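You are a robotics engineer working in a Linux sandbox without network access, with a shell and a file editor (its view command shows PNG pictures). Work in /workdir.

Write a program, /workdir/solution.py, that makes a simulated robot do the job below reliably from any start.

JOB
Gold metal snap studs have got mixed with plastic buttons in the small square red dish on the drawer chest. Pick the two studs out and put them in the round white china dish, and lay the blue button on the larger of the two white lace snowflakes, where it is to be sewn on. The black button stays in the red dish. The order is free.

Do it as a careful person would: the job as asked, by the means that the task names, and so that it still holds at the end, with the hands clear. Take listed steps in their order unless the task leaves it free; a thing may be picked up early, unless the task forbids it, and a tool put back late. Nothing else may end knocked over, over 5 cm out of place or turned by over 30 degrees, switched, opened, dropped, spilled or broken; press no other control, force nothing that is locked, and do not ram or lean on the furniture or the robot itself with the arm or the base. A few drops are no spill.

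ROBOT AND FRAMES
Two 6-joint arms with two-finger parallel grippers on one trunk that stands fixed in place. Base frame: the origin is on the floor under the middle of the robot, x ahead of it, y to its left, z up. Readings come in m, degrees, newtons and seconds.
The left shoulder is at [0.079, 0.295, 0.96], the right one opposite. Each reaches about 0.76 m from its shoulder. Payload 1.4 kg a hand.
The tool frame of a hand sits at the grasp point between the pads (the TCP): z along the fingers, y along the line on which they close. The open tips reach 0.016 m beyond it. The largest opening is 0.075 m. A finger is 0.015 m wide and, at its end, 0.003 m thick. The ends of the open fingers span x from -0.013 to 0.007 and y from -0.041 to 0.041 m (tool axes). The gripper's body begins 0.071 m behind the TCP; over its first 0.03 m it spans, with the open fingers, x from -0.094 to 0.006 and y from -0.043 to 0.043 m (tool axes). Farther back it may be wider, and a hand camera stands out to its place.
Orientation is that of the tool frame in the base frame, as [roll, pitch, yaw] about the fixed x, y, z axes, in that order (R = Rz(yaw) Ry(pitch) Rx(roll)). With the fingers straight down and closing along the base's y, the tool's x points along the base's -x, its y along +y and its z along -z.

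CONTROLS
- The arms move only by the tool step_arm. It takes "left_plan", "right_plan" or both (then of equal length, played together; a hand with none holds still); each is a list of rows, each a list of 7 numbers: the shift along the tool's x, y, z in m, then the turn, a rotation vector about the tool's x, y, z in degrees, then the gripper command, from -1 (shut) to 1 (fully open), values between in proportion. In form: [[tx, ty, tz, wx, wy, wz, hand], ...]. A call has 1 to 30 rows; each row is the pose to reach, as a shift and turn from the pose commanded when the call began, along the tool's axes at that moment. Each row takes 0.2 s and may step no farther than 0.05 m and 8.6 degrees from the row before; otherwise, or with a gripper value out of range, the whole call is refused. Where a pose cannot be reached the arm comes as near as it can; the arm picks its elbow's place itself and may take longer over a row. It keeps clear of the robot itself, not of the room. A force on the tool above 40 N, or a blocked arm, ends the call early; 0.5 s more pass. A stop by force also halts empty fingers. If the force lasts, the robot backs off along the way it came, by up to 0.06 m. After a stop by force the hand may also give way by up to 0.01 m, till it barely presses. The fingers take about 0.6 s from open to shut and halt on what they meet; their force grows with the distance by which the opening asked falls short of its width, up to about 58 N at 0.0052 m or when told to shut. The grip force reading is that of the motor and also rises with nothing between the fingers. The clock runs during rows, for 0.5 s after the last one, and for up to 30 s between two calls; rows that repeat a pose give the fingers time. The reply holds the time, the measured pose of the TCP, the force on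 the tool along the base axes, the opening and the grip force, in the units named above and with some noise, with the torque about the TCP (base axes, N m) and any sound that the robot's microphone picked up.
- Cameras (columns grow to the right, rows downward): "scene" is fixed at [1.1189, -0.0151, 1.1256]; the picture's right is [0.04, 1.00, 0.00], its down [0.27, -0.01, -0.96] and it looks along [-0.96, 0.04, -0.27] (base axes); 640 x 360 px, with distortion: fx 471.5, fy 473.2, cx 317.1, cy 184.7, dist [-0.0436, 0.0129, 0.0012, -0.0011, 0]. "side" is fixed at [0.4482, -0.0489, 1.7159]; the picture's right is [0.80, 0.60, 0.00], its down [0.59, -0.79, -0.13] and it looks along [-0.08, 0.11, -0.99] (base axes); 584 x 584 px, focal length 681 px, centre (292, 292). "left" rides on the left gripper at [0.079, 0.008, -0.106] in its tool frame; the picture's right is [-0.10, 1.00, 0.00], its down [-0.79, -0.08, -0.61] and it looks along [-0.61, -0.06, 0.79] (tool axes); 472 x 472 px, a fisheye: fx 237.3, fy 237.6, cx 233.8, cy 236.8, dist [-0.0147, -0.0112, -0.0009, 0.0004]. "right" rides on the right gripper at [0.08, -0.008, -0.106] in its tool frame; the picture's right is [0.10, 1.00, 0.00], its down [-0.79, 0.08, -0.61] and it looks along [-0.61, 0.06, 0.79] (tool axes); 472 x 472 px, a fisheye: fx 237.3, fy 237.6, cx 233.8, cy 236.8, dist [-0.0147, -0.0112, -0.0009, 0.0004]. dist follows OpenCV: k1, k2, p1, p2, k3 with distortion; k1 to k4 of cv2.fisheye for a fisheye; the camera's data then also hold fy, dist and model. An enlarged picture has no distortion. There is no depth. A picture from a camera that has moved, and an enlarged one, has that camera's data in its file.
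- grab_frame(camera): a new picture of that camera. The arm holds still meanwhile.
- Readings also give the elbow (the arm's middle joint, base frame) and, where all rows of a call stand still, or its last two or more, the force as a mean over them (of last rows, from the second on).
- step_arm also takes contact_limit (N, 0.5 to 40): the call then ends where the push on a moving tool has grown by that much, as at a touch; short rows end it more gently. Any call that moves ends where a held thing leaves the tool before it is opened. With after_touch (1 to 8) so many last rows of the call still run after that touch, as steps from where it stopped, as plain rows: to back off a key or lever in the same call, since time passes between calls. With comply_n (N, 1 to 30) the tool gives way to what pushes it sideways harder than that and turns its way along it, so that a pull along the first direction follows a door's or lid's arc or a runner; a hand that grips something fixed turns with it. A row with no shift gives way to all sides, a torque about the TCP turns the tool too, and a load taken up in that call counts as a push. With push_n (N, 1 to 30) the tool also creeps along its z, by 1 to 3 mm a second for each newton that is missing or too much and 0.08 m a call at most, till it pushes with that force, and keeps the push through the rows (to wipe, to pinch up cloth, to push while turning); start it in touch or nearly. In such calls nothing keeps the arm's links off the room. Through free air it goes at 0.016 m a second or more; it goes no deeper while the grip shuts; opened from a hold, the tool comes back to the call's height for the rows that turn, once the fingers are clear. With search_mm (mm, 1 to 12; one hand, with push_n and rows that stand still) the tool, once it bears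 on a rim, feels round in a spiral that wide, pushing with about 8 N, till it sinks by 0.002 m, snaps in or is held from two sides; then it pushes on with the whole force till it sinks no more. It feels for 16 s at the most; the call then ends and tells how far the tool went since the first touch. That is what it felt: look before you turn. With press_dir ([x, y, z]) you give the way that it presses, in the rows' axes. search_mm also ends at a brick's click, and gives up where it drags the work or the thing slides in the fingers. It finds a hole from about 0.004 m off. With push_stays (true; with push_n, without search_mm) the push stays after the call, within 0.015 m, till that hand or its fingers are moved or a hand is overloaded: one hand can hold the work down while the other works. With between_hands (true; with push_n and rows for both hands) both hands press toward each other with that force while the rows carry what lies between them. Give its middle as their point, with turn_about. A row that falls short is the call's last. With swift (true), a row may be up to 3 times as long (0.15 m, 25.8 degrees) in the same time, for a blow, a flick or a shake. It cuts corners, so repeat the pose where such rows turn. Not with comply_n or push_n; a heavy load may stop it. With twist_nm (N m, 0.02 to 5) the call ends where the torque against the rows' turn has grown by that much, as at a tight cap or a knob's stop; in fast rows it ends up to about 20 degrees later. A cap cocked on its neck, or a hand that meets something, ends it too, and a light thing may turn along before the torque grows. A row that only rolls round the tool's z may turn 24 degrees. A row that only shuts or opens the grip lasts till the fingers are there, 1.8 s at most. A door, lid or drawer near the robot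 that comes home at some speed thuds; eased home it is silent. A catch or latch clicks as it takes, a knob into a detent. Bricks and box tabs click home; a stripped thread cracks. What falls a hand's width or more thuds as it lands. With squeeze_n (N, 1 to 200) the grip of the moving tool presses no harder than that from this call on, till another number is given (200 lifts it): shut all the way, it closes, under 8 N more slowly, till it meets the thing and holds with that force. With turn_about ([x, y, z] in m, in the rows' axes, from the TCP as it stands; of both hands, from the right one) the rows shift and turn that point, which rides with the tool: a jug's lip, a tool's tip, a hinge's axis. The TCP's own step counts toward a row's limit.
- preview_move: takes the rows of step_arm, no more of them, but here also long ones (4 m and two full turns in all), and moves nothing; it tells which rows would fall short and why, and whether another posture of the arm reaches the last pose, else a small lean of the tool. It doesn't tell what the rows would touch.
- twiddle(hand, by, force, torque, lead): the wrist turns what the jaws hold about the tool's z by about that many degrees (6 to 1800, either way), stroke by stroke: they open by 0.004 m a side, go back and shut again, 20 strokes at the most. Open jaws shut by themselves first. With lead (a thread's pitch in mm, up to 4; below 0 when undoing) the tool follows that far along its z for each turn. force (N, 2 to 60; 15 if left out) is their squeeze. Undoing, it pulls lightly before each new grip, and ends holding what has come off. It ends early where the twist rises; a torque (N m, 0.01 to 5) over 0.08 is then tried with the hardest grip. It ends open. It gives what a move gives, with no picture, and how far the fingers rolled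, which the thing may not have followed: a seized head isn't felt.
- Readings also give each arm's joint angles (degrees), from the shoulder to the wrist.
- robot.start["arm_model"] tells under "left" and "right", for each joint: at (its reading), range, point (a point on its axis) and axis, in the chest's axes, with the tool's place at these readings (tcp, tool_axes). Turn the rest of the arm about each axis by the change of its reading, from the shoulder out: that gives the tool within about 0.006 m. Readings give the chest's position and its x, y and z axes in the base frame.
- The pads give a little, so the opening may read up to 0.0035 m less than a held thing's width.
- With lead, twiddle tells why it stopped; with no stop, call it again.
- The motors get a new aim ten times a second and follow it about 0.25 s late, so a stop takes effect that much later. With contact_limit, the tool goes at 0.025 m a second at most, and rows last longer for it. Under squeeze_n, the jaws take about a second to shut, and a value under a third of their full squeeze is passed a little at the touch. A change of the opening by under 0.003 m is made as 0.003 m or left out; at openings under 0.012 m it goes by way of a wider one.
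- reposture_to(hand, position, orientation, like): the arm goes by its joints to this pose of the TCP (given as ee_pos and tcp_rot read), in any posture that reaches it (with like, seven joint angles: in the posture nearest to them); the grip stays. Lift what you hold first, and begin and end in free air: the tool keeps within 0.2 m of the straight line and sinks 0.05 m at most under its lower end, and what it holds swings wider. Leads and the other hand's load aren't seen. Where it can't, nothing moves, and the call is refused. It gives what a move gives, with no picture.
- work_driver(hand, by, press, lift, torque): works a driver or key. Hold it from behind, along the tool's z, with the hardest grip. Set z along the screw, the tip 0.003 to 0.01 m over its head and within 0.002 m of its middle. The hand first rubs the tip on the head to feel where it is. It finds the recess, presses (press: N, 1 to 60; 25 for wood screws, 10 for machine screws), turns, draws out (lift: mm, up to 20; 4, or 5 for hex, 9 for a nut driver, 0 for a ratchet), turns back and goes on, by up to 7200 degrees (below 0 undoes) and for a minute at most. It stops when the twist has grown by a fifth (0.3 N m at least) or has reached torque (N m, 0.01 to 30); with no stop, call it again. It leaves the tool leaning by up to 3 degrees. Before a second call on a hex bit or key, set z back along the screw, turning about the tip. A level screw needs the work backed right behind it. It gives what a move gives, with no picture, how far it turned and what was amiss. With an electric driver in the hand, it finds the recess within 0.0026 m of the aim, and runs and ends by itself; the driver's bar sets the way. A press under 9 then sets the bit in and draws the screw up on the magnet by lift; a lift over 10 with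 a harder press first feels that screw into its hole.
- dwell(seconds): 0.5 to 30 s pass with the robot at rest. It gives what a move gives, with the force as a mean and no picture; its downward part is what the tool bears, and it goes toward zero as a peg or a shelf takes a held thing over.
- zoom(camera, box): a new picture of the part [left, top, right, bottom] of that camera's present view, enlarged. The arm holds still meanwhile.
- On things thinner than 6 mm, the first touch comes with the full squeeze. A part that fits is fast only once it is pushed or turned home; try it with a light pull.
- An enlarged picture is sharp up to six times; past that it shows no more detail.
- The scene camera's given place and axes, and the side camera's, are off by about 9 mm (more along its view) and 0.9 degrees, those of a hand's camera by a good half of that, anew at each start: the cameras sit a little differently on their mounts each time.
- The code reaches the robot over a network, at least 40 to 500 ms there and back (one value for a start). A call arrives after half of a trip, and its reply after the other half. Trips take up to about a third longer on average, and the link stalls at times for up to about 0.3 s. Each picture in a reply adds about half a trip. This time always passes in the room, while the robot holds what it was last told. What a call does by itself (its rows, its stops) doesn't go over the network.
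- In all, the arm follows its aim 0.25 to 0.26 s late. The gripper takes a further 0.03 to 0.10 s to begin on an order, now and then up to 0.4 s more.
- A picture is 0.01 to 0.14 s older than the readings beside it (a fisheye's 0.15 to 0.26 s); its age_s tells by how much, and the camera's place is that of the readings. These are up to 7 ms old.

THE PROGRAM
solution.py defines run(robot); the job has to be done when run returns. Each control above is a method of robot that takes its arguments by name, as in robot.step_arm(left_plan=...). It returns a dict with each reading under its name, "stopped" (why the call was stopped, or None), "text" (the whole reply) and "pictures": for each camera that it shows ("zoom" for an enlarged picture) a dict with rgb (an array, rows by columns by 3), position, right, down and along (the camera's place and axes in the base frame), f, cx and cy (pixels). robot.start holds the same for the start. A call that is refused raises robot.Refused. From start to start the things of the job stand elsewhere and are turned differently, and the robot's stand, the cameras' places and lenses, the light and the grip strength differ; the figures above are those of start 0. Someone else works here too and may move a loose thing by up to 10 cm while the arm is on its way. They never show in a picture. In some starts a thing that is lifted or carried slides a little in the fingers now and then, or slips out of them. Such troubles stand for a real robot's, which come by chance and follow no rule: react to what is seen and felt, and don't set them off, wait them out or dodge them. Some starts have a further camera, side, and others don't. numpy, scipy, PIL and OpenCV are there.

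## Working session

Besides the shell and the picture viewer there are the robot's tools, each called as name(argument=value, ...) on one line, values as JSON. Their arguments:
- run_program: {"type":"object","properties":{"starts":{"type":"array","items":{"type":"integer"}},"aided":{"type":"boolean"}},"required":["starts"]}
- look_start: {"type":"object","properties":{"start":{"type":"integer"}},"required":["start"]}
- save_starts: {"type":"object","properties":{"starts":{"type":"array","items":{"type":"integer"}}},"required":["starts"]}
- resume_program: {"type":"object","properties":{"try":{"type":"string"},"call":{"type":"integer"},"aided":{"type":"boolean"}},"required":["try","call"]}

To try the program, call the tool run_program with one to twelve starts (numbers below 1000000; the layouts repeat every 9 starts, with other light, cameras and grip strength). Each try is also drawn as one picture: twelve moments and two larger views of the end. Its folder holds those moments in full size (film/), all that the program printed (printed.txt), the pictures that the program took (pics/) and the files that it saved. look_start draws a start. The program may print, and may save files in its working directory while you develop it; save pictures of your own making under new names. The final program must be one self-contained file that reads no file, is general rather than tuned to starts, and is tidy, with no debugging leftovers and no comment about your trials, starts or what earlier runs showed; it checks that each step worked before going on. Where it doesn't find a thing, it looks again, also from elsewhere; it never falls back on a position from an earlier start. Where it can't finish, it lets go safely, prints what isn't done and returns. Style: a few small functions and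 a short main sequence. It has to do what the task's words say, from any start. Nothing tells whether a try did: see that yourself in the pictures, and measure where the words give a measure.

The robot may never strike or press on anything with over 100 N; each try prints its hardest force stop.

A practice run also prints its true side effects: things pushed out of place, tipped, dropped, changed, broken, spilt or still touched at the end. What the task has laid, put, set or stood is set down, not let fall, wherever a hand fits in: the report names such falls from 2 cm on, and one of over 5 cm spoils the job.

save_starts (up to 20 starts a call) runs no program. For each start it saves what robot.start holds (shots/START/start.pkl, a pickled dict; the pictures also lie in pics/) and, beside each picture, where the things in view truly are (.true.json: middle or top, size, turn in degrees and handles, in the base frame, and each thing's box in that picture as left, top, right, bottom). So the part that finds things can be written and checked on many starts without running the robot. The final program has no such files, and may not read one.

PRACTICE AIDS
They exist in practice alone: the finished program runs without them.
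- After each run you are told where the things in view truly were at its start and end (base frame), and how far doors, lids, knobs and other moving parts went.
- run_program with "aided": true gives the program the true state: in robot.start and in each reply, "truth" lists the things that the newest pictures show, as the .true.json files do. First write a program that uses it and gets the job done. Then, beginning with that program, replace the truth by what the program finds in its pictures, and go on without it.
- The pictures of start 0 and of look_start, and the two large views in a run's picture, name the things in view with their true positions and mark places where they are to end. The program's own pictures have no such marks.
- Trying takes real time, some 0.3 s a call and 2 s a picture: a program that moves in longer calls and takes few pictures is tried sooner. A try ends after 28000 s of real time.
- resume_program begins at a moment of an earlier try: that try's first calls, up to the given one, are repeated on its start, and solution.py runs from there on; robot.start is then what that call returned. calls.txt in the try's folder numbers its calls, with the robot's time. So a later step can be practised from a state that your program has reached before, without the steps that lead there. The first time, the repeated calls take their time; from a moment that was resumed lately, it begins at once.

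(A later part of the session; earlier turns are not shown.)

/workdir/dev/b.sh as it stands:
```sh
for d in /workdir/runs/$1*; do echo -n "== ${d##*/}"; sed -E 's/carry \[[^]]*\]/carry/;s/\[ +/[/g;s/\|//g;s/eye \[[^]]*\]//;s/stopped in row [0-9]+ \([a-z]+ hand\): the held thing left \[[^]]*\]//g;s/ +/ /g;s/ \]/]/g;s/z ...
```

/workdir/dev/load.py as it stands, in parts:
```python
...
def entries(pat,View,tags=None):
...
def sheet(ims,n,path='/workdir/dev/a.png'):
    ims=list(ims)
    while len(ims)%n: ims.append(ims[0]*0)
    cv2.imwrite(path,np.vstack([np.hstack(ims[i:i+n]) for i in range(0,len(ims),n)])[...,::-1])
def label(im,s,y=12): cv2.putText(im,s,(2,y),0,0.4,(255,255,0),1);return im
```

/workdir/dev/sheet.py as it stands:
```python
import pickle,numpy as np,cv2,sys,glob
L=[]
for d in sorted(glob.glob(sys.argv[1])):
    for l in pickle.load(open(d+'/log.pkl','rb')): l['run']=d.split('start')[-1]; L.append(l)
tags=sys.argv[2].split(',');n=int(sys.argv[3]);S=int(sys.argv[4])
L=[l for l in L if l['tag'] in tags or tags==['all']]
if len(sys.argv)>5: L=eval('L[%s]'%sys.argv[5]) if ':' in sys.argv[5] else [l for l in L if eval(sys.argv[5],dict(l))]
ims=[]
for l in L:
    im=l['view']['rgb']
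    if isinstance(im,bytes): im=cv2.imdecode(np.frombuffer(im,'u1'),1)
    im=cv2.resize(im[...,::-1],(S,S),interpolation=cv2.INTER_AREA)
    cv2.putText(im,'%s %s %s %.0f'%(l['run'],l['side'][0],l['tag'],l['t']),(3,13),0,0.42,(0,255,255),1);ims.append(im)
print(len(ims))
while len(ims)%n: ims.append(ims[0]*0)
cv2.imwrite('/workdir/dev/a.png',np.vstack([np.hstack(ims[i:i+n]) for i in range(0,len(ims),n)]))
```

run_program(starts=[37,40,45,27,33,35], aided=true)

```text
start 37: the program ran to its end; ended at 391 s after 376 calls; force stops 0; side effects: none; picture: runs/016_start37/film.png
truly, at the start (base frame, m): snap stud middle [0.432, 0.028, 0.767], turned -90.0 degrees; bead dish middle [0.46, -0.198, 0.78], turned 158.0 degrees; snap stud middle [0.432, -0.008, 0.767], turned -90.0 degrees; button middle [0.468, -0.008, 0.767], turned -90.0 degrees; large lace snowflake middle [0.47, 0.191, 0.763], turned -78.0 degrees; stud dish middle [0.45, 0.01, 0.767], turned -90.0 degrees; button middle [0.468, 0.028, 0.766], turned -90.0 degrees; christmas stocking middle [0.55, -0.061, 0.762], its own corners [[0.562, 0.169, 0.763], [0.431, -0.216, 0.762], [0.731, -0.004, 0.763], [0.643, 0.124, 0.764]], 100% lying open; small lace snowflake middle [0.516, 0.096, 0.763], turned -85.0 degrees; top chest drawer middle [0.568, 0.03, 0.684], slid to 0.0 (shut 0.0, open 0.344); lace bowl middle [0.68, -0.191, 0.778], turned -78.0 degrees
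truly, at the end (base frame, m): snap stud middle [0.468, -0.205, 0.771], turned 167.0 degrees; bead dish middle [0.459, -0.197, 0.78], turned 158.0 degrees; snap stud middle [0.453, -0.2, 0.771], turned -121.0 degrees; button middle [0.472, 0.188, 0.767], turned -96.0 degrees; large lace snowflake middle [0.469, 0.189, 0.763], turned -80.0 degrees; small lace snowflake middle [0.514, 0.102, 0.763], turned -72.0 degrees; lace house middle [0.574, -0.493, 0.813], turned -57.0 degrees; button middle [0.47, 0.031, 0.766], turned -89.0 degrees; stud dish middle [0.455, 0.013, 0.767], turned -90.0 degrees; table runner middle [0.493, -0.555, 0.746], its own corners [[0.04, -0.378, 0.746], [0.04, -0.74, 0.746], [0.946, -0.74, 0.746], [0.946, -0.362, 0.746]], 100% lying open; christmas stocking middle [0.55, -0.061, 0.762], its own corners [[0.562, 0.169, 0.763], [0.432, -0.216, 0.762], [0.731, -0.004, 0.763], [0.643, 0.124, 0.764]], 100% lying open; lace card middle [0.698, -0.464, 0.819], turned -90.0 degrees; lace bowl middle [0.68, -0.191, 0.778], turned -78.0 degrees
truly, parts that move: top chest drawer slides from 0 (shut) to 344 (open) mm: 0 at the start, 0 to 0 on the way, 0 at the end; second chest drawer slides from 0 (shut) to 344 (open) mm: 0 at the start, 0 to 0 on the way, 0 at the end; third chest drawer slides from 0 (shut) to 344 (open) mm: 0 at the start, 0 to 0 on the way, 0 at the end; fourth chest drawer slides from 0 (shut) to 344 (open) mm: 0 at the start, 0 to 0 on the way, 0 at the end

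start 40: the program ran to its end; ended at 736 s after 604 calls; force stops 0; side effects: none; picture: runs/016_start40/film.png
truly, at the start (base frame, m): snap stud middle [0.432, -0.022, 0.767], turned -90.0 degrees; bead dish middle [0.473, -0.259, 0.78], turned -176.0 degrees; snap stud middle [0.432, -0.058, 0.767], turned -90.0 degrees; button middle [0.468, -0.058, 0.767], turned -90.0 degrees; large lace snowflake middle [0.47, 0.141, 0.763], turned -78.0 degrees; stud dish middle [0.45, -0.04, 0.767], turned -90.0 degrees; button middle [0.468, -0.022, 0.766], turned -90.0 degrees; small lace snowflake middle [0.516, 0.045, 0.763], turned -85.0 degrees; christmas stocking middle [0.55, -0.111, 0.762], its own corners [[0.562, 0.119, 0.763], [0.431, -0.265, 0.763], [0.731, -0.054, 0.763], [0.643, 0.074, 0.764]], 100% lying open; lace bowl middle [0.68, -0.241, 0.778], turned -78.0 degrees; top chest drawer middle [0.568, -0.02, 0.684], slid to 0.0 (shut 0.0, open 0.344); lace house middle [0.574, -0.543, 0.813], turned -57.0 degrees
truly, at the end (base frame, m): snap stud middle [0.477, -0.271, 0.771], turned -139.0 degrees; bead dish middle [0.474, -0.259, 0.78], turned -177.0 degrees; snap stud middle [0.468, -0.256, 0.771], turned 158.0 degrees; button middle [0.472, 0.139, 0.767], turned -125.0 degrees; large lace snowflake middle [0.469, 0.14, 0.763], turned -77.0 degrees; stud dish middle [0.457, -0.031, 0.766], turned -94.0 degrees; christmas stocking middle [0.55, -0.11, 0.762], its own corners [[0.562, 0.119, 0.763], [0.431, -0.264, 0.763], [0.731, -0.054, 0.763], [0.642, 0.074, 0.764]], 100% lying open; button middle [0.472, -0.017, 0.766], turned -91.0 degrees; small lace snowflake middle [0.518, 0.048, 0.763], turned -76.0 degrees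; lace house middle [0.574, -0.543, 0.813], turned -57.0 degrees; table runner middle [0.493, -0.605, 0.746], its own corners [[0.04, -0.428, 0.746], [0.04, -0.79, 0.746], [0.946, -0.79, 0.746], [0.946, -0.412, 0.746]], 100% lying open; lace bowl middle [0.68, -0.241, 0.778], turned -78.0 degrees
truly, parts that move: top chest drawer slides from 0 (shut) to 344 (open) mm: 0 at the start, 0 to 0 on the way, 0 at the end; second chest drawer slides from 0 (shut) to 344 (open) mm: 0 at the start, 0 to 0 on the way, 0 at the end; third chest drawer slides from 0 (shut) to 344 (open) mm: 0 at the start, 0 to 0 on the way, 0 at the end; fourth chest drawer slides from 0 (shut) to 344 (open) mm: 0 at the start, 0 to 0 on the way, 0 at the end
Not done: a stud is not to be seen at the white dish.

start 45: the program ran to its end; ended at 713 s after 654 calls; force stops 0; side effects: none; picture: runs/016_start45/film.png
truly, at the start (base frame, m): snap stud middle [0.432, 0.078, 0.767], turned -90.0 degrees; bead dish middle [0.447, -0.167, 0.78], turned -96.0 degrees; snap stud middle [0.432, 0.042, 0.767], turned -90.0 degrees; button middle [0.468, 0.042, 0.767], turned -90.0 degrees; large lace snowflake middle [0.47, 0.241, 0.763], turned -78.0 degrees; button middle [0.468, 0.078, 0.766], turned -90.0 degrees; stud dish middle [0.45, 0.06, 0.767], turned -90.0 degrees; small lace snowflake middle [0.516, 0.145, 0.763], turned -85.0 degrees; christmas stocking middle [0.55, -0.011, 0.762], its own corners [[0.562, 0.219, 0.763], [0.433, -0.163, 0.761], [0.731, 0.046, 0.763], [0.643, 0.174, 0.764]], 100% lying open; top chest drawer middle [0.568, 0.08, 0.684], slid to 0.0 (shut 0.0, open 0.344); tumbler ruler middle [0.733, 0.201, 0.859], turned -62.0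 degrees; quilted placemat middle [0.68, 0.177, 0.761], its own corners [[0.472, 0.325, 0.762], [0.614, -0.054, 0.762], [0.899, 0.032, 0.762], [0.744, 0.41, 0.762]], 100% lying open; wrought easel middle [0.747, 0.204, 0.887], turned -62.0 degrees
truly, at the end (base frame, m): snap stud middle [0.43, -0.161, 0.77], turned -42.0 degrees; bead dish middle [0.446, -0.163, 0.78], turned -97.0 degrees; snap stud middle [0.446, -0.165, 0.77], turned -103.0 degrees; button middle [0.469, 0.24, 0.767], turned -7.0 degrees; large lace snowflake middle [0.47, 0.241, 0.763], turned -78.0 degrees; small lace snowflake middle [0.521, 0.152, 0.763], turned -83.0 degrees; lace house middle [0.574, -0.443, 0.813], turned -57.0 degrees; stud dish middle [0.478, 0.075, 0.766], turned -96.0 degrees; button middle [0.487, 0.072, 0.766], turned -97.0 degrees; table runner middle [0.493, -0.505, 0.746], its own corners [[0.04, -0.328, 0.746], [0.04, -0.69, 0.746], [0.946, -0.69, 0.746], [0.946, -0.312, 0.746]], 100% lying open; lace card middle [0.698, -0.414, 0.819], turned -90.0 degrees; christmas stocking middle [0.55, -0.01, 0.762], its own corners [[0.562, 0.219, 0.763], [0.433, -0.158, 0.761], [0.731, 0.046, 0.763], [0.64, 0.173, 0.764]], 100% lying open; tumbler ruler middle [0.733, 0.201, 0.859], turned -62.0 degrees; quilted placemat middle [0.68, 0.177, 0.761], its own corners [[0.472, 0.325, 0.762], [0.614, -0.054, 0.762], [0.899, 0.032, 0.762], [0.744, 0.41, 0.762]], 100% lying open; lace bowl middle [0.68, -0.141, 0.778], turned -78.0 degrees; top chest drawer middle [0.568, 0.08, 0.684], slid to 0.0 (shut 0.0, open 0.344)
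truly, parts that move: top chest drawer slides from 0 (shut) to 344 (open) mm: 0 at the start, 0 to 0 on the way, 0 at the end; second chest drawer slides from 0 (shut) to 344 (open) mm: 0 at the start, 0 to 0 on the way, 0 at the end; third chest drawer slides from 0 (shut) to 344 (open) mm: 0 at the start, 0 to 0 on the way, 0 at the end; fourth chest drawer slides from 0 (shut) to 344 (open) mm: 0 at the start, 0 to 0 on the way, 0 at the end

start 27: the program ran to its end; ended at 385 s after 378 calls; force stops 0; side effects: none; picture: runs/016_start27/film.png
truly, at the start (base frame, m): snap stud middle [0.432, 0.078, 0.767], turned -90.0 degrees; bead dish middle [0.447, -0.167, 0.78], turned -96.0 degrees; snap stud middle [0.432, 0.042, 0.767], turned -90.0 degrees; button middle [0.468, 0.042, 0.767], turned -90.0 degrees; large lace snowflake middle [0.47, 0.241, 0.763], turned -78.0 degrees; stud dish middle [0.45, 0.06, 0.767], turned -90.0 degrees; button middle [0.468, 0.078, 0.766], turned -90.0 degrees; small lace snowflake middle [0.516, 0.146, 0.763], turned -85.0 degrees; christmas stocking middle [0.55, -0.01, 0.762], its own corners [[0.562, 0.219, 0.763], [0.434, -0.162, 0.761], [0.731, 0.046, 0.763], [0.643, 0.174, 0.764]], 100% lying open; top chest drawer middle [0.568, 0.08, 0.684], slid to 0.0 (shut 0.0, open 0.344)
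truly, at the end (base frame, m): snap stud middle [0.448, -0.157, 0.771], turned -58.0 degrees; bead dish middle [0.447, -0.165, 0.78], turned -98.0 degrees; snap stud middle [0.44, -0.169, 0.77], turned -117.0 degrees; button middle [0.47, 0.239, 0.767], turned -98.0 degrees; large lace snowflake middle [0.469, 0.24, 0.763], turned -76.0 degrees; small lace snowflake middle [0.516, 0.146, 0.763], turned -84.0 degrees; button middle [0.472, 0.087, 0.766], turned -92.0 degrees; stud dish middle [0.456, 0.07, 0.766], turned -93.0 degrees; lace house middle [0.574, -0.443, 0.813], turned -57.0 degrees; table runner middle [0.493, -0.505, 0.746], its own corners [[0.04, -0.328, 0.746], [0.04, -0.69, 0.746], [0.946, -0.69, 0.746], [0.946, -0.312, 0.746]], 100% lying open; lace card middle [0.698, -0.414, 0.819], turned -90.0 degrees; christmas stocking middle [0.55, -0.01, 0.762], its own corners [[0.562, 0.219, 0.763], [0.434, -0.159, 0.761], [0.731, 0.046, 0.763], [0.643, 0.174, 0.764]], 100% lying open; lace bowl middle [0.68, -0.141, 0.778], turned -78.0 degrees; tumbler ruler middle [0.733, 0.201, 0.859], turned -62.0 degrees
truly, parts that move: top chest drawer slides from 0 (shut) to 344 (open) mm: 0 at the start, 0 to 0 on the way, 0 at the end; second chest drawer slides from 0 (shut) to 344 (open) mm: 0 at the start, 0 to 0 on the way, 0 at the end; third chest drawer slides from 0 (shut) to 344 (open) mm: 0 at the start, 0 to 0 on the way, 0 at the end; fourth chest drawer slides from 0 (shut) to 344 (open) mm: 0 at the start, 0 to 0 on the way, 0 at the end

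start 33: the program ran to its end; ended at 474 s after 400 calls; force stops 0; side effects: none; picture: runs/016_start33/film.png
truly, at the start (base frame, m): snap stud middle [0.432, 0.028, 0.767], turned -90.0 degrees; bead dish middle [0.456, -0.233, 0.779], turned 114.0 degrees; snap stud middle [0.432, -0.008, 0.767], turned -90.0 degrees; button middle [0.468, -0.008, 0.767], turned -90.0 degrees; large lace snowflake middle [0.47, 0.191, 0.763], turned -78.0 degrees; stud dish middle [0.45, 0.01, 0.767], turned -90.0 degrees; button middle [0.468, 0.028, 0.766], turned -90.0 degrees; small lace snowflake middle [0.516, 0.095, 0.763], turned -85.0 degrees; christmas stocking middle [0.55, -0.06, 0.762], its own corners [[0.562, 0.169, 0.763], [0.432, -0.216, 0.761], [0.731, -0.004, 0.763], [0.643, 0.124, 0.764]], 100% lying open; top chest drawer middle [0.568, 0.03, 0.684], slid to 0.0 (shut 0.0, open 0.344); lace bowl middle [0.68, -0.191, 0.778], turned -78.0 degrees; quilted placemat middle [0.68, 0.127, 0.761], its own corners [[0.472, 0.275, 0.762], [0.614, -0.104, 0.762], [0.899, -0.018, 0.762], [0.744, 0.36, 0.762]], 100% lying open
truly, at the end (base frame, m): snap stud middle [0.46, -0.244, 0.77], turned 171.0 degrees; bead dish middle [0.455, -0.229, 0.779], turned 115.0 degrees; snap stud middle [0.446, -0.234, 0.77], turned -130.0 degrees; button middle [0.47, 0.13, 0.764], turned -97.0 degrees; large lace snowflake middle [0.47, 0.193, 0.765], turned -79.0 degrees; small lace snowflake middle [0.523, 0.094, 0.763], turned -85.0 degrees; lace house middle [0.574, -0.493, 0.813], turned -57.0 degrees; button middle [0.466, 0.035, 0.766], turned -91.0 degrees; stud dish middle [0.45, 0.019, 0.766], turned -92.0 degrees; table runner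 middle [0.493, -0.555, 0.746], its own corners [[0.04, -0.378, 0.746], [0.04, -0.74, 0.746], [0.946, -0.74, 0.746], [0.946, -0.362, 0.746]], 100% lying open; christmas stocking middle [0.55, -0.06, 0.762], its own corners [[0.563, 0.169, 0.763], [0.431, -0.214, 0.761], [0.731, -0.004, 0.763], [0.643, 0.124, 0.764]], 100% lying open; lace card middle [0.698, -0.464, 0.819], turned -90.0 degrees; lace bowl middle [0.68, -0.191, 0.778], turned -78.0 degrees
truly, parts that move: top chest drawer slides from 0 (shut) to 344 (open) mm: 0 at the start, 0 to 0 on the way, 0 at the end; second chest drawer slides from 0 (shut) to 344 (open) mm: 0 at the start, 0 to 0 on the way, 0 at the end; third chest drawer slides from 0 (shut) to 344 (open) mm: 0 at the start, 0 to 0 on the way, 0 at the end; fourth chest drawer slides from 0 (shut) to 344 (open) mm: 0 at the start, 0 to 0 on the way, 0 at the end
Not done: moving the blue button to the large snowflake (the large snowflake is not to be found).

start 35: the program ran to its end; ended at 556 s after 458 calls; force stops 1, the hardest at 160 N; side effects: none; picture: runs/016_start35/film.png
truly, at the start (base frame, m): snap stud middle [0.432, -0.022, 0.766], turned -90.0 degrees; bead dish middle [0.464, -0.243, 0.78], turned -82.0 degrees; snap stud middle [0.432, -0.058, 0.767], turned -90.0 degrees; button middle [0.468, -0.058, 0.766], turned -90.0 degrees; large lace snowflake middle [0.47, 0.141, 0.763], turned -78.0 degrees; stud dish middle [0.45, -0.04, 0.766], turned -90.0 degrees; button middle [0.468, -0.022, 0.766], turned -90.0 degrees; small lace snowflake middle [0.516, 0.045, 0.763], turned -85.0 degrees; christmas stocking middle [0.55, -0.111, 0.762], its own corners [[0.562, 0.119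, 0.763], [0.43, -0.266, 0.762], [0.731, -0.054, 0.763], [0.643, 0.074, 0.764]], 100% lying open; top chest drawer middle [0.568, -0.02, 0.684], slid to 0.0 (shut 0.0, open 0.344)
truly, at the end (base frame, m): snap stud middle [0.455, -0.241, 0.771], turned 157.0 degrees; bead dish middle [0.464, -0.24, 0.78], turned -82.0 degrees; snap stud middle [0.474, -0.244, 0.771], turned 143.0 degrees; button middle [0.468, 0.141, 0.767], turned -125.0 degrees; large lace snowflake middle [0.47, 0.141, 0.763], turned -78.0 degrees; stud dish middle [0.453, -0.033, 0.767], turned -92.0 degrees; christmas stocking middle [0.551, -0.109, 0.762], its own corners [[0.562, 0.119, 0.763], [0.431, -0.261, 0.762], [0.731, -0.054, 0.763], [0.642, 0.074, 0.764]], 100% lying open; button middle [0.47, -0.016, 0.766], turned -90.0 degrees; small lace snowflake middle [0.516, 0.045, 0.763], turned -79.0 degrees; lace house middle [0.574, -0.543, 0.813], turned -57.0 degrees; lace bowl middle [0.68, -0.241, 0.778], turned -78.0 degrees; table runner middle [0.493, -0.605, 0.746], its own corners [[0.04, -0.428, 0.746], [0.04, -0.79, 0.746], [0.946, -0.79, 0.746], [0.946, -0.412, 0.746]], 100% lying open; lace card middle [0.698, -0.514, 0.819], turned -90.0 degrees
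truly, parts that move: top chest drawer slides from 0 (shut) to 344 (open) mm: 0 at the start, 0 to 0 on the way, 0 at the end; second chest drawer slides from 0 (shut) to 344 (open) mm: 0 at the start, 0 to 0 on the way, 0 at the end; third chest drawer slides from 0 (shut) to 344 (open) mm: 0 at the start, 0 to 0 on the way, 0 at the end; fourth chest drawer slides from 0 (shut) to 344 (open) mm: 0 at the start, 0 to 0 on the way, 0 at the end
```

```bash
cd /workdir; sh dev/b.sh 016 | sed -E 's/rel z/down/g'
```

```text
== 016_start27
 right table 757 sag [1.2 3.8 -2.7] n=0 
 t25 loose [419.2 87.4 766.7] r0.2 yaw-50 lean13 b1 op23 z65.6 shut g11.6 rel [1.9 1.2 0.7] g11.6 DROP 0.24 n=0 
 t60 loose [421.7 57.6 765.6] r0.2 yaw0 lean8 b1 op23 z64.7 shut g11.6 rel [-0.5 0.1 0.7] g11.6 SHIFT [-89.8 29. 0.] carry g11.6 down67.5 F1.7 n=1 
 t115 loose [426.2 23.4 762.] UP r0.1 yaw-40 lean2 b8 op22 z60.6 shut g11.6 rel [7.3 -1.2 3.5] g11.6 DROP 0.32 n=1 
 t158 loose [436.4 -18.9 762.] r0.2 yaw110 lean4 b2 op23 z65.1 shut g11.3 rel None g11.3 carry g11.3 down67.5 F2.2 n=2 
 left table 762 sag [-1. 1.6 0.9] n=0 
 t230 loose [465.5 49.2 765.3] r0.1 yaw-60 lean2 b6 op29 z66.0 shut g20.5 rel [6.4 1.6 2.] g20.5 DROP 0.65 n=0 
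 t273 loose [462.5 170.3 762.8] r0.1 yaw30 lean8 b7 op31 z59.3 shut g20.8 rel [9.5 0.5 2.] g20.8 SHIFT [43. -66.3 0.] carry None g20.8 down59.6 F3.5 PUTBACK n=0 
 t338 loose [462.5 171.1 762.8] r0.1 yaw20 lean4 b8 op31 z60.3 shut g21.1 rel [9.1 0.8 2.] g21.1 carry g21.1 down67.7 F-0.3 n=1 n=1
== 016_start33
 right table 756 sag [1. 3.1 -2.5] n=0 
 t29 loose [426.7 36.2 767.9] r0.1 yaw-50 lean2 b3 op23 z66.2 shut g11.9 rel [1.6 -1. 0.7] g11.9 DROP 0.29 n=0 
 t77 loose [427. 4.5 766.3] r0.2 yaw10 lean4 b2 op22 z65.8 shut g11.6 rel [1.8 -0.1 0.7] g11.6 SHIFT [91.6 -16.5 0.] carry g11.9 down67.3 F0.6 n=1 
 t141 loose [432. -31.8 763.] r0.2 yaw-40 lean2 b4 op23 z71.4 z62.1 z62.1 shut g7.8 rel [1.1 -0.9 0.7] g7.8 DROP 0.20 n=1 
 t237 loose [438.4 -69.6 763.] r0.1 yaw60 lean2 b3 op23 z64.1 shut g10.9 rel [2.8 -1.6 0.7] g10.9 carry g10.9 down66.9 F2.6 n=2 
 left table 757 sag [0. -0.2 -2.3] n=0 
 t318 loose [466.5 -12.2 769.6] r0.1 yaw-60 lean8 b5 op30 z65.4 shut g20.7 rel [6.3 -0. 2.] g20.7 DROP 0.68 n=0 
 t371 loose [474.5 115.9 762.3] r0.0 yaw0 lean2 b5 op31 z61.4 shut g20.7 rel [4.4 -0.2 2.] g20.7 SHIFT [85.7 -30.4 0.] carry None g20.7 down61.7 F2.2 PUTBACK
== 016_start35
 right table 756 sag [0.9 3.8 -2.5] n=0 
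 t29 loose [422.1 -55.8 762.] r0.2 yaw10 lean4 b1 op23 z63.2 shut g11.6 rel [-0.5 -0. 0.7] g11.6 DROP 0.20 n=0 
 t68 loose [422.6 -21.8 763.] r0.1 yaw-40 lean2 b3 op23 z63.3 shut g11.7 rel [2.4 -0.3 0.7] g11.7 SHIFT [-22.9 66.5 0.] STOP 95.8 carry LOST 95.8 carry carry None g0.0 n=0 
 t110 loose [426.6 -88.9 760.4] r0.3 yaw-20 lean2 b4 op21 z60.0 STOP 132.8 pick stopped in row 3 (right hand): the force on the to [430.1 -87.3 761.6] shut g0.2 rel [1.2 0.8 0.7] g21.3 n=0 
 t153 loose [455.8 -131.2 760.4] UP r0.4 yaw40 lean24 b6 op23 z61.8 shut g11.7 rel [2.3 1.7 3.5] g11.7 DROP 0.36 n=0 
 t215 loose [429.1 82.5 760.4] r0.1 yaw-100 lean2 b3 op23 z62.3 shut g11.7 rel [1.6 -0.5 0.7] g11.7 carry g11.7 down67.5 F2.4 n=1 
 t297 loose [477.1 -161.6 760.4] r0.1 yaw-50 lean2 b3 op23 z60.9 shut g3.6 rel [1. -1.2 0.7] g3.6 carry g3.6 down67.0 F3.7 n=2 
 left table 761 sag [-1.6 1.8 -2.4] n=0 
 t378 loose [459.8 -71.2 773.] r0.2 yaw-50 lean18 b3 op29 z71.5 shut g20.6 rel [4.5 1.8 2.] g20.6 DROP 0.48 n=0 
 t424 loose [464.3 18.3 768.4] r0.1 yaw110 lean2 b2 op31 z63.7 shut g21.1 rel [4.4 1.5 2.] g21.1 SHIFT [-63. -10.2 0.] carry None g21.1 down64.3 F2.7 PUTBACK n=0 
 t496 loose [473.3 11.5 768.4] r0.0 yaw60 lean2 b5 op31 z62.0 shut g20.6 rel [3.5 0.4 2.] g20.6 carry g20.6 down73.1 F0.5 n=1 n=1
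== 016_start37
 right table 760 sag [-1. 2.1 -0.4] n=0 
 t25 loose [429. 28.3 763.4] r0.1 yaw-40 lean2 b3 op23 z65.8 shut g11.6 rel [0. -0.9 0.7] g11.6 DROP 0.57 n=0 
 t60 loose [427.5 -4.7 765.8] r0.2 yaw10 lean4 b1 op22 z64.4 shut g11.7 rel [2.6 -0.5 0.7] g11.7 SHIFT [-60.5 17.8 0.] carry g11.7 down67.9 F0.6 n=1 
 t113 loose [447.7 -98.9 761.4] r0.1 yaw20 lean2 b3 op23 z60.8 shut g3.7 rel [4.4 -0.2 0.7] g3.7 DROP 0.09 n=1 
 t152 loose [444.5 -87. 761.4] r0.2 yaw20 lean2 b4 op23 z61.3 shut g7.8 rel [3.6 0.3 0.7] g7.8 carry g7.8 down67.0 F4.3 n=2 
 left table 760 sag [0.7 -2. -0.5] n=0 
 t221 loose [478.5 -9.5 768.2] r0.1 yaw-50 lean13 b4 op30 z64.4 shut g20.7 rel [6.3 -1. 2.] g20.7 DROP 0.60 n=0 
 t266 loose [487.1 101. 761.6] r0.1 yaw-80 lean2 b4 op31 z60.9 shut g20.7 rel [3.7 -3.7 2.] g20.7 SHIFT [64.6 49.5 0.] carry None g20.7 down61.5 F1.9 PUTBACK n=0 
 t344 loose [492.1 105.7 761.6] r0.0 yaw30 lean2 b5 op31 z62.5 shut g20.7 rel [2.1 1.2 2.] g20.7 carry g20.7 down65.1 F2.4 n=1 n=1
== 016_start40
 right table 757 sag [-0.1 0.4 2.6] n=0 
 t29 loose [429.5 -52.1 764.4] r0.2 yaw10 lean4 b2 op22 z64.4 shut g11.4 rel [0.1 0.9 0.7] g11.4 DROP 0.29 n=0 
 t71 loose [430. -17.1 764.] r0.1 yaw-40 lean2 b3 op22 z64.7 shut g11.9 rel [2.2 0.8 0.7] g11.9 SHIFT [91.6 -16.5 0.] carry None g11.9 down65.2 F1.4 PUTBACK n=0 
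 t155 loose [432.8 -16.4 764.7] r0.1 yaw-30 lean2 b3 op23 z64.4 shut g11.7 rel [2.1 0.4 0.7] g11.7 DROP 0.20 n=0 
 t198 loose [446. -0.9 764.4] r2.0 yaw-100 lean24 b-0 op19 z66.9 z66.2 shut g11.9 rel [-0.3 1.2 0.7] g3.7 carry g3.7 down69.6 F0.6 n=0 
 t290 loose [447.7 -110.4 763.3] r0.2 yaw100 lean4 b2 op23 z61.4 shut g8.4 rel [3.7 -1.3 0.7] g8.4 carry g8.4 down70.7 F0.6 n=1 
 t370 loose None n=1 
 t396 loose None n=1 
 t424 loose None n=1 
 t450 loose None n=1 
 t476 loose None n=1 
 t503 loose None n=1 
 left table 762 sag [-0.2 -1.5 0.3] n=0 
 t536 loose [477.5 -57.2 767.] r0.2 yaw-50 lean24 b3 op30 z66.2 shut g20.7 rel [1.7 1.2 2.] g20.7 DROP 0.68 n=0 
 t588 loose [483.1 75.6 763.5] r0.0 yaw0 lean2 b5 op31 z62.9 shut g20.7 rel [4.3 -1.3 2.] g20.7 SHIFT [85.7 -30.4 0.] carry None g20.7 down63.6 F0.3 PUTBACK n=0 
 t683 loose [483.6 81.9 763.5] r0.0 yaw30 lean2 b5 op31 z62.5 shut g20.7 rel [7.7 4.5 2.] g20.7 carry g20.7 down67.7 F1.2 n=1 n=1
== 016_start45
 right table 757 sag [1.5 4.4 -1.] n=0 
 t28 loose [414.7 87.7 767.2] r0.2 yaw-70 lean8 b1 op23 z66.1 shut g11.7 rel [1. -0.4 0.7] g11.7 DROP 0.06 n=0 
 t71 loose [428.2 84.9 766.1] UP r0.1 yaw-30 lean13 b7 op23 z64.2 z64.3 z64.2 STOP 137.6 pick shut g0.5 rel [13.3 -0.9 3.5] g23.5 n=0 
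 t152 loose [420.5 58.2 766.1] r0.2 yaw-20 lean8 b1 op22 z64.0 shut g11.7 rel [1.9 -1. 0.7] g7.9 SHIFT [18.4 64.9 0.] carry g7.9 down66.2 F4.8 n=1 
 t213 loose [435.2 98.2 764.4] UP r0.1 yaw-40 lean18 b6 op23 z64.7 shut g11.7 rel [3.4 -0.6 3.5] g11.7 DROP 0.27 n=1 
 t274 loose [433.4 26.9 761.7] UP r3.2 yaw-50 lean13 b7 op22 z70.8 z72.2 shut g0.0 rel [5.4 -0.8 1.] g22.0 n=1 
 t336 loose [431.7 21.2 761.7] UP r1.0 yaw-30 lean30 b3 op19 z71.7 z72.4 gone rel None g18.5 n=1 
 t412 loose [429.4 28.7 761.7] r1.7 yaw-40 lean30 b-0 op19 z62.2 z62.5 z62.0 shut g0.0 rel None g19.0 n=1 
 t491 loose [430.4 19.2 761.7] UP r0.1 yaw-40 lean13 b7 op23 z61.6 shut g0.5 rel [6.7 -1. 3.5] g23.5 n=1 
 t533 loose [432.7 25.4 761.7] UP r0.2 yaw-10 lean13 b9 op23 z61.1 shut g7.9 rel [8.3 -0. 3.5] g7.9 carry g7.9 down66.5 F2.2 n=2 
 left table 766 sag [-1.4 2.4 1.1] n=0 
 t613 loose [472.5 46. 763.3] r0.2 yaw110 lean8 b4 op31 z65.7 shut g20.8 rel [1.2 0.1 2.] g20.8 DROP 0.20 n=0 
 t655 loose [471. 95.8 765.4] r0.2 yaw-60 lean2 b3 op31 z66.1 shut g20.7 rel [2.4 0.8 2.] g20.7 SHIFT [-23.5 80.8 0.] carry g20.7 down65.3 F1.2 n=1 n=1
```

```bash
cd /workdir; grep -B12 -A3 'STOP 95.8' runs/016_start35/notes.txt | sed -E 's/ +/ /g' | cut -c1-250; echo; grep -B14 -A5 'STOP 132.8' runs/016_start35/notes.txt | sed -E 's/ +/ /g' | cut -c1-420; cat > dev/t21.py <<'E'
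import sys;sys.path.insert(0,'dev')
from final import *
from load import *
ims=[]
for pat,cond in (('35',lambda l:(85<l['t']<155 and l['tag'] in('carry','touch','find_loose','locate'))),('40',lambda l:l['tag']=='count' and 280<l['t']<430),('33',lambda l:l['t']>365 and l['tag']!='lower' and l['t']<435)):
    for l,v in entries('runs/016_start'+pat,View):
        if cond(l): ims.append(label(cv2.resize(v.rgb,(260,260),interpolation=cv2.INTER_AREA),'%s %s %.0f'%(pat,l['tag'],l['t'])))
sheet(ims,6)
E
python dev/t21.py
```

```text
r 87.0 lower want [ 0. 0. -3.] moved [-0.1 -0.2 -0.7] at [417.2 -21.9 763.5] F [-5.4, -3.1, 2.5] gap 0.0231 
 meas 2.33 [420.1 -22.1 763.7] rel [ 2.9 -0.2 0.2]
r 88.5 lower want [ 0. 0. -3.] moved [ 0. 0.1 -0.2] at [417.2 -21.8 763.3] F [-4.9, -2.7, 2.6] gap 0.0231 
# z763.3
 meas 2.33 [419.6 -22.1 764. ] rel [ 2.4 -0.3 0.7]
r 91.4 pick want [0. 0. 0.] moved [ 0.1 -0.1 0. ] at [417.3 -21.8 763.4] F [-3.7, -1.3, 3.3] gap 0.0117 
# shut g11.7
r 92.9 rise want [ 2.6 2. 22. ] moved [-1.5 -0.7 2.3] at [415.8 -22.5 765.6] F [1.0, 2.1, -2.2] gap 0.0117 
r 94.2 rise want [ 0. 0. 19.7] moved [ 0.8 0.5 21.5] at [416.6 -22. 787.1] F [-1.6, 0.1, -1.8] gap 0.0117 
# rel [ 2.4 -0.3 0.7] g11.7
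# SHIFT [-22.9 66.5 0. ]
r 95.8 carry want [ 3. -52.4 -3.7] moved [ 1. -32.8 -2.3] at [417.6 -54.9 784.8] F [-0.4, -0.2, 0.0] gap 0.0 stopped in row 3 (right hand): the held thing left the tool; the commanded pose is now the measured one ['stopped in row 3 (right hand): the 
# STOP 95.8 carry stopped in row 3 (right hand): the held thing left [417.6 -54.9 784.8]
# LOST 95.8 carry [417.6 -54.9 784.8]
 find white dish 1.47 [ 450.3 -238.8 797.4] 0
# carry None g0.0

r 122.7 lower want [ 0.1 0.4 -3. ] moved [ 0.2 0.1 -2.9] at [420.6 -91.1 766.1] F [-2.3, -1.9, 1.0] gap 0.0209 
 meas 2.01 [424.4 -88.9 761.1] rel [ 4.1 1.5 -5.1]
r 124.2 lower want [ 0. 0.3 -3. ] moved [ 0.1 0.6 -2.3] at [420.7 -90.5 763.8] F [-2.6, -0.7, 1.4] gap 0.0209 
 meas 1.95 [424.2 -88.4 761.1] rel [ 3.7 1.5 -2.8]
r 125.7 lower want [-0.2 0.3 -3. ] moved [ 2.2 1.3 -1.6] at [422.9 -89.2 762.3] F [-0.9, -0.7, 1.6] gap 0.0209 
 meas 1.86 [424.2 -88.1 761.1] rel [ 1.4 0.8 -1.2]
r 127.2 lower want [-1.5 -0.4 -3. ] moved [-0.6 0.3 -1.4] at [422.3 -88.9 760.9] F [-0.4, -0.7, 2.9] gap 0.0209 
 meas 1.94 [423.7 -87.9 761.1] rel [1.5 0.8 0.2]
r 128.7 lower want [ 0. 0. -3.] moved [ 0. 0. -0.2] at [422.3 -88.9 760.7] F [-1.8, -0.5, 3.6] gap 0.0209 
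 meas 1.88 [423.4 -87.9 761.1] rel [1.2 0.9 0.4]
r 130.3 lower want [ 0. 0. -3.] moved [ 0.3 0.1 -0.7] at [422.6 -88.8 760. ] F [-3.0, -1.8, 5.1] gap 0.0209 
# z760.0
 meas 1.93 [423.7 -87.9 760.7] rel [1.2 0.8 0.7]
r 132.8 pick want [0. 0. 0.] moved [7.5 1.5 1.6] at [430.1 -87.3 761.6] F [0.7, 0.7, 0.5] gap 0.0002 stopped in row 3 (right hand): the force on the tool passed its limit at 160 N (the readings are from after the stop); the commanded pose is now the measured one ['stops so far: 1, the hardest at 160 N', 'stopped in row 3 (right hand): the force on the tool passed its limit at 160 N (the readings are from after the st
# STOP 132.8 pick stopped in row 3 (right hand): the force on the to [430.1 -87.3 761.6]
# shut g0.2
r 134.3 pick want [0. 0. 0.] moved [ 0.1 -0.3 -0.1] at [430.2 -87.6 761.5] F [-0.4, -0.7, 1.0] gap 0.0213 ['stops so far: 1, the hardest at 160 N']
r 135.8 rise want [ 3.1 1.8 23.9] moved [-0.7 0.7 15.5] at [429.5 -86.8 777. ] F [2.6, 0.4, -1.2] gap 0.0213 ['stops so far: 1, the hardest at 160 N']
r 136.9 rise want [0. 0. 8.4] moved [ 0.1 -0.6 8. ] at [429.6 -87.4 785. ] F [1.4, 1.1, -1.8] gap 0.0213 ['stops so far: 1, the hardest at 160 N']
# rel [1.2 0.8 0.7] g21.3
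```

View /workdir/dev/a.png

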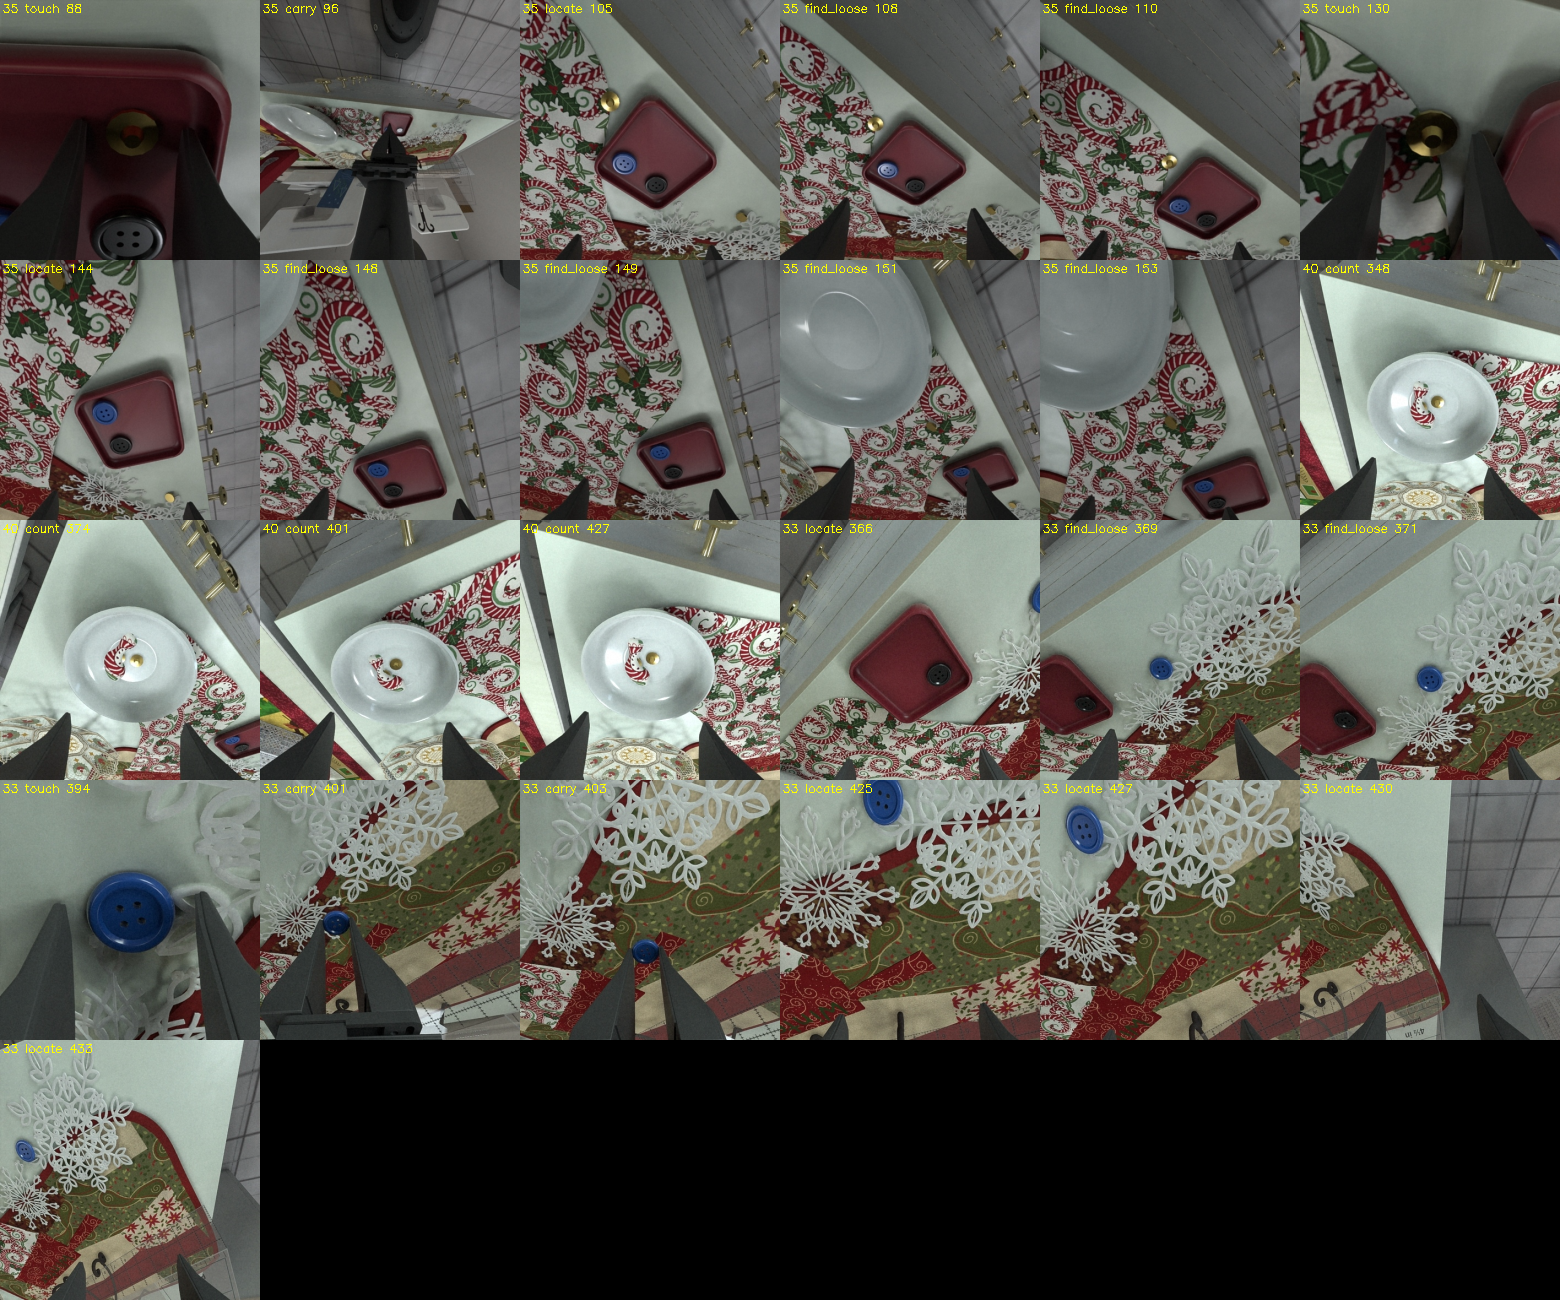

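```bash
cd /workdir; grep 'find large' runs/016_start33/notes.txt | sed -E 's/ +/ /g;s/ find large snowflake//' | tr '\n' ';'; echo; for r in 013 016; do grep -h 'located large' runs/${r}_*/notes.txt | awk '{printf "%s ",$4}'; echo; done; grep -h 'located white' runs/016_*/notes.txt | awk '{printf "%s ",$4}'; echo;  grep -h 'located red' runs/016_*/notes.txt | awk '{printf "%s ",$4}'; python dev/sheet.py 'runs/016_start33' locate 7 220 't>428'
```

```text
 0.38 [ 556.1 -119.6 758.9] 0; 0.35 [379.6 -83. 758.9] 0; 0.36 [558. -44.3 758.9] 0; 0.67 [284.2 105.6 758.9] 0; 2.31 [475.4 185.2 759.6] 0; 2.60 [475.9 183.9 759.6] 0; 1.51 [476.8 181.9 759.6] 0; 0.38 [ 290. -102.4 759.6] 0; 1.50 [472.9 185.9 766.6] 0; 1.35 [475.9 184.9 762.3] 0; 0.68 [472.6 187.5 762.3] 0; 0.35 [525.6 92.5 762.3] 0; 0.32 [516.6 100.5 762.3] 0; 0.33 [476.6 189.5 762.3] 0; 0.68 [496.3 408.6 762.3] 0; 1.45 [475.1 189.5 762.3] 0; 1.90 [475.5 187.6 762.3] 0; 0.42 [509.3 72.6 762.3] 0; 0.33 [532.7 -80.6 762.3] 0; 0.70 [ 265.3 -161.1 762.3] 0; 0.95 [478.5 188.6 762.3] 0; 0.75 [477.5 187.6 762.3] 0; 0.73 [475.4 190.4 762.3] 0; 0.91 [475.9 187.2 762.3] 0; 1.02 [476.7 184.7 762.3] 0; 0.91 [476.5 183.2 762.3] 0; 0.42 [260.3 -76.1 762.3] 0; 0.74 [ 225.8 -106.1 762.3] 0; 0.87 [478.7 188.7 762.3] 0; 0.78 [477.7 187.7 762.3] 0;
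1.43 1.49 1.66 1.48 1.63 1.62 1.85 1.59 1.50 1.45 1.58 1.89 1.62 
1.47 1.53 1.31 1.28 1.50 1.35 1.51 1.47 1.49 1.10 1.80 1.80 1.80 1.51 1.54 1.04 1.06 1.34 1.64 1.52 1.35 
1.54 1.66 1.68 1.61 1.62 1.84 1.78 1.73 1.55 1.84 1.64 1.67 1.71 1.64 1.82 1.72 1.62 1.53 1.66 1.57 1.52 1.69 1.47 1.50 1.46 1.43 1.53 1.43 1.44 1.51 1.44 1.43 1.49 1.46 1.38 1.32 1.40 1.43 1.60 1.48 1.31 1.61 1.48 1.38 
1.83 1.83 1.84 1.82 1.82 1.85 1.86 1.83 1.77 1.82 1.80 1.81 1.80 1.81 1.71 1.84 1.83 1.86 1.72 1.81 1.78 1.84 1.73 1.64 1.81 1.85 1.86 1.87 1.84 1.85 1.87 1.87 1.88 1.88 1.84 1.85 1.81 1.84 1.83 1.85 1.63 1.66 1.59 1.77 1.65 1.42 1.71 1.67 1.46 1.67 1.67 1.45 1.87 1.87 1.88 1.75 1.88 1.77 1.75 1.74 1.72 1.72 1.60 1.70 1.75 1.61 1.61 1.77 1.77 1.67 1.74 16
```

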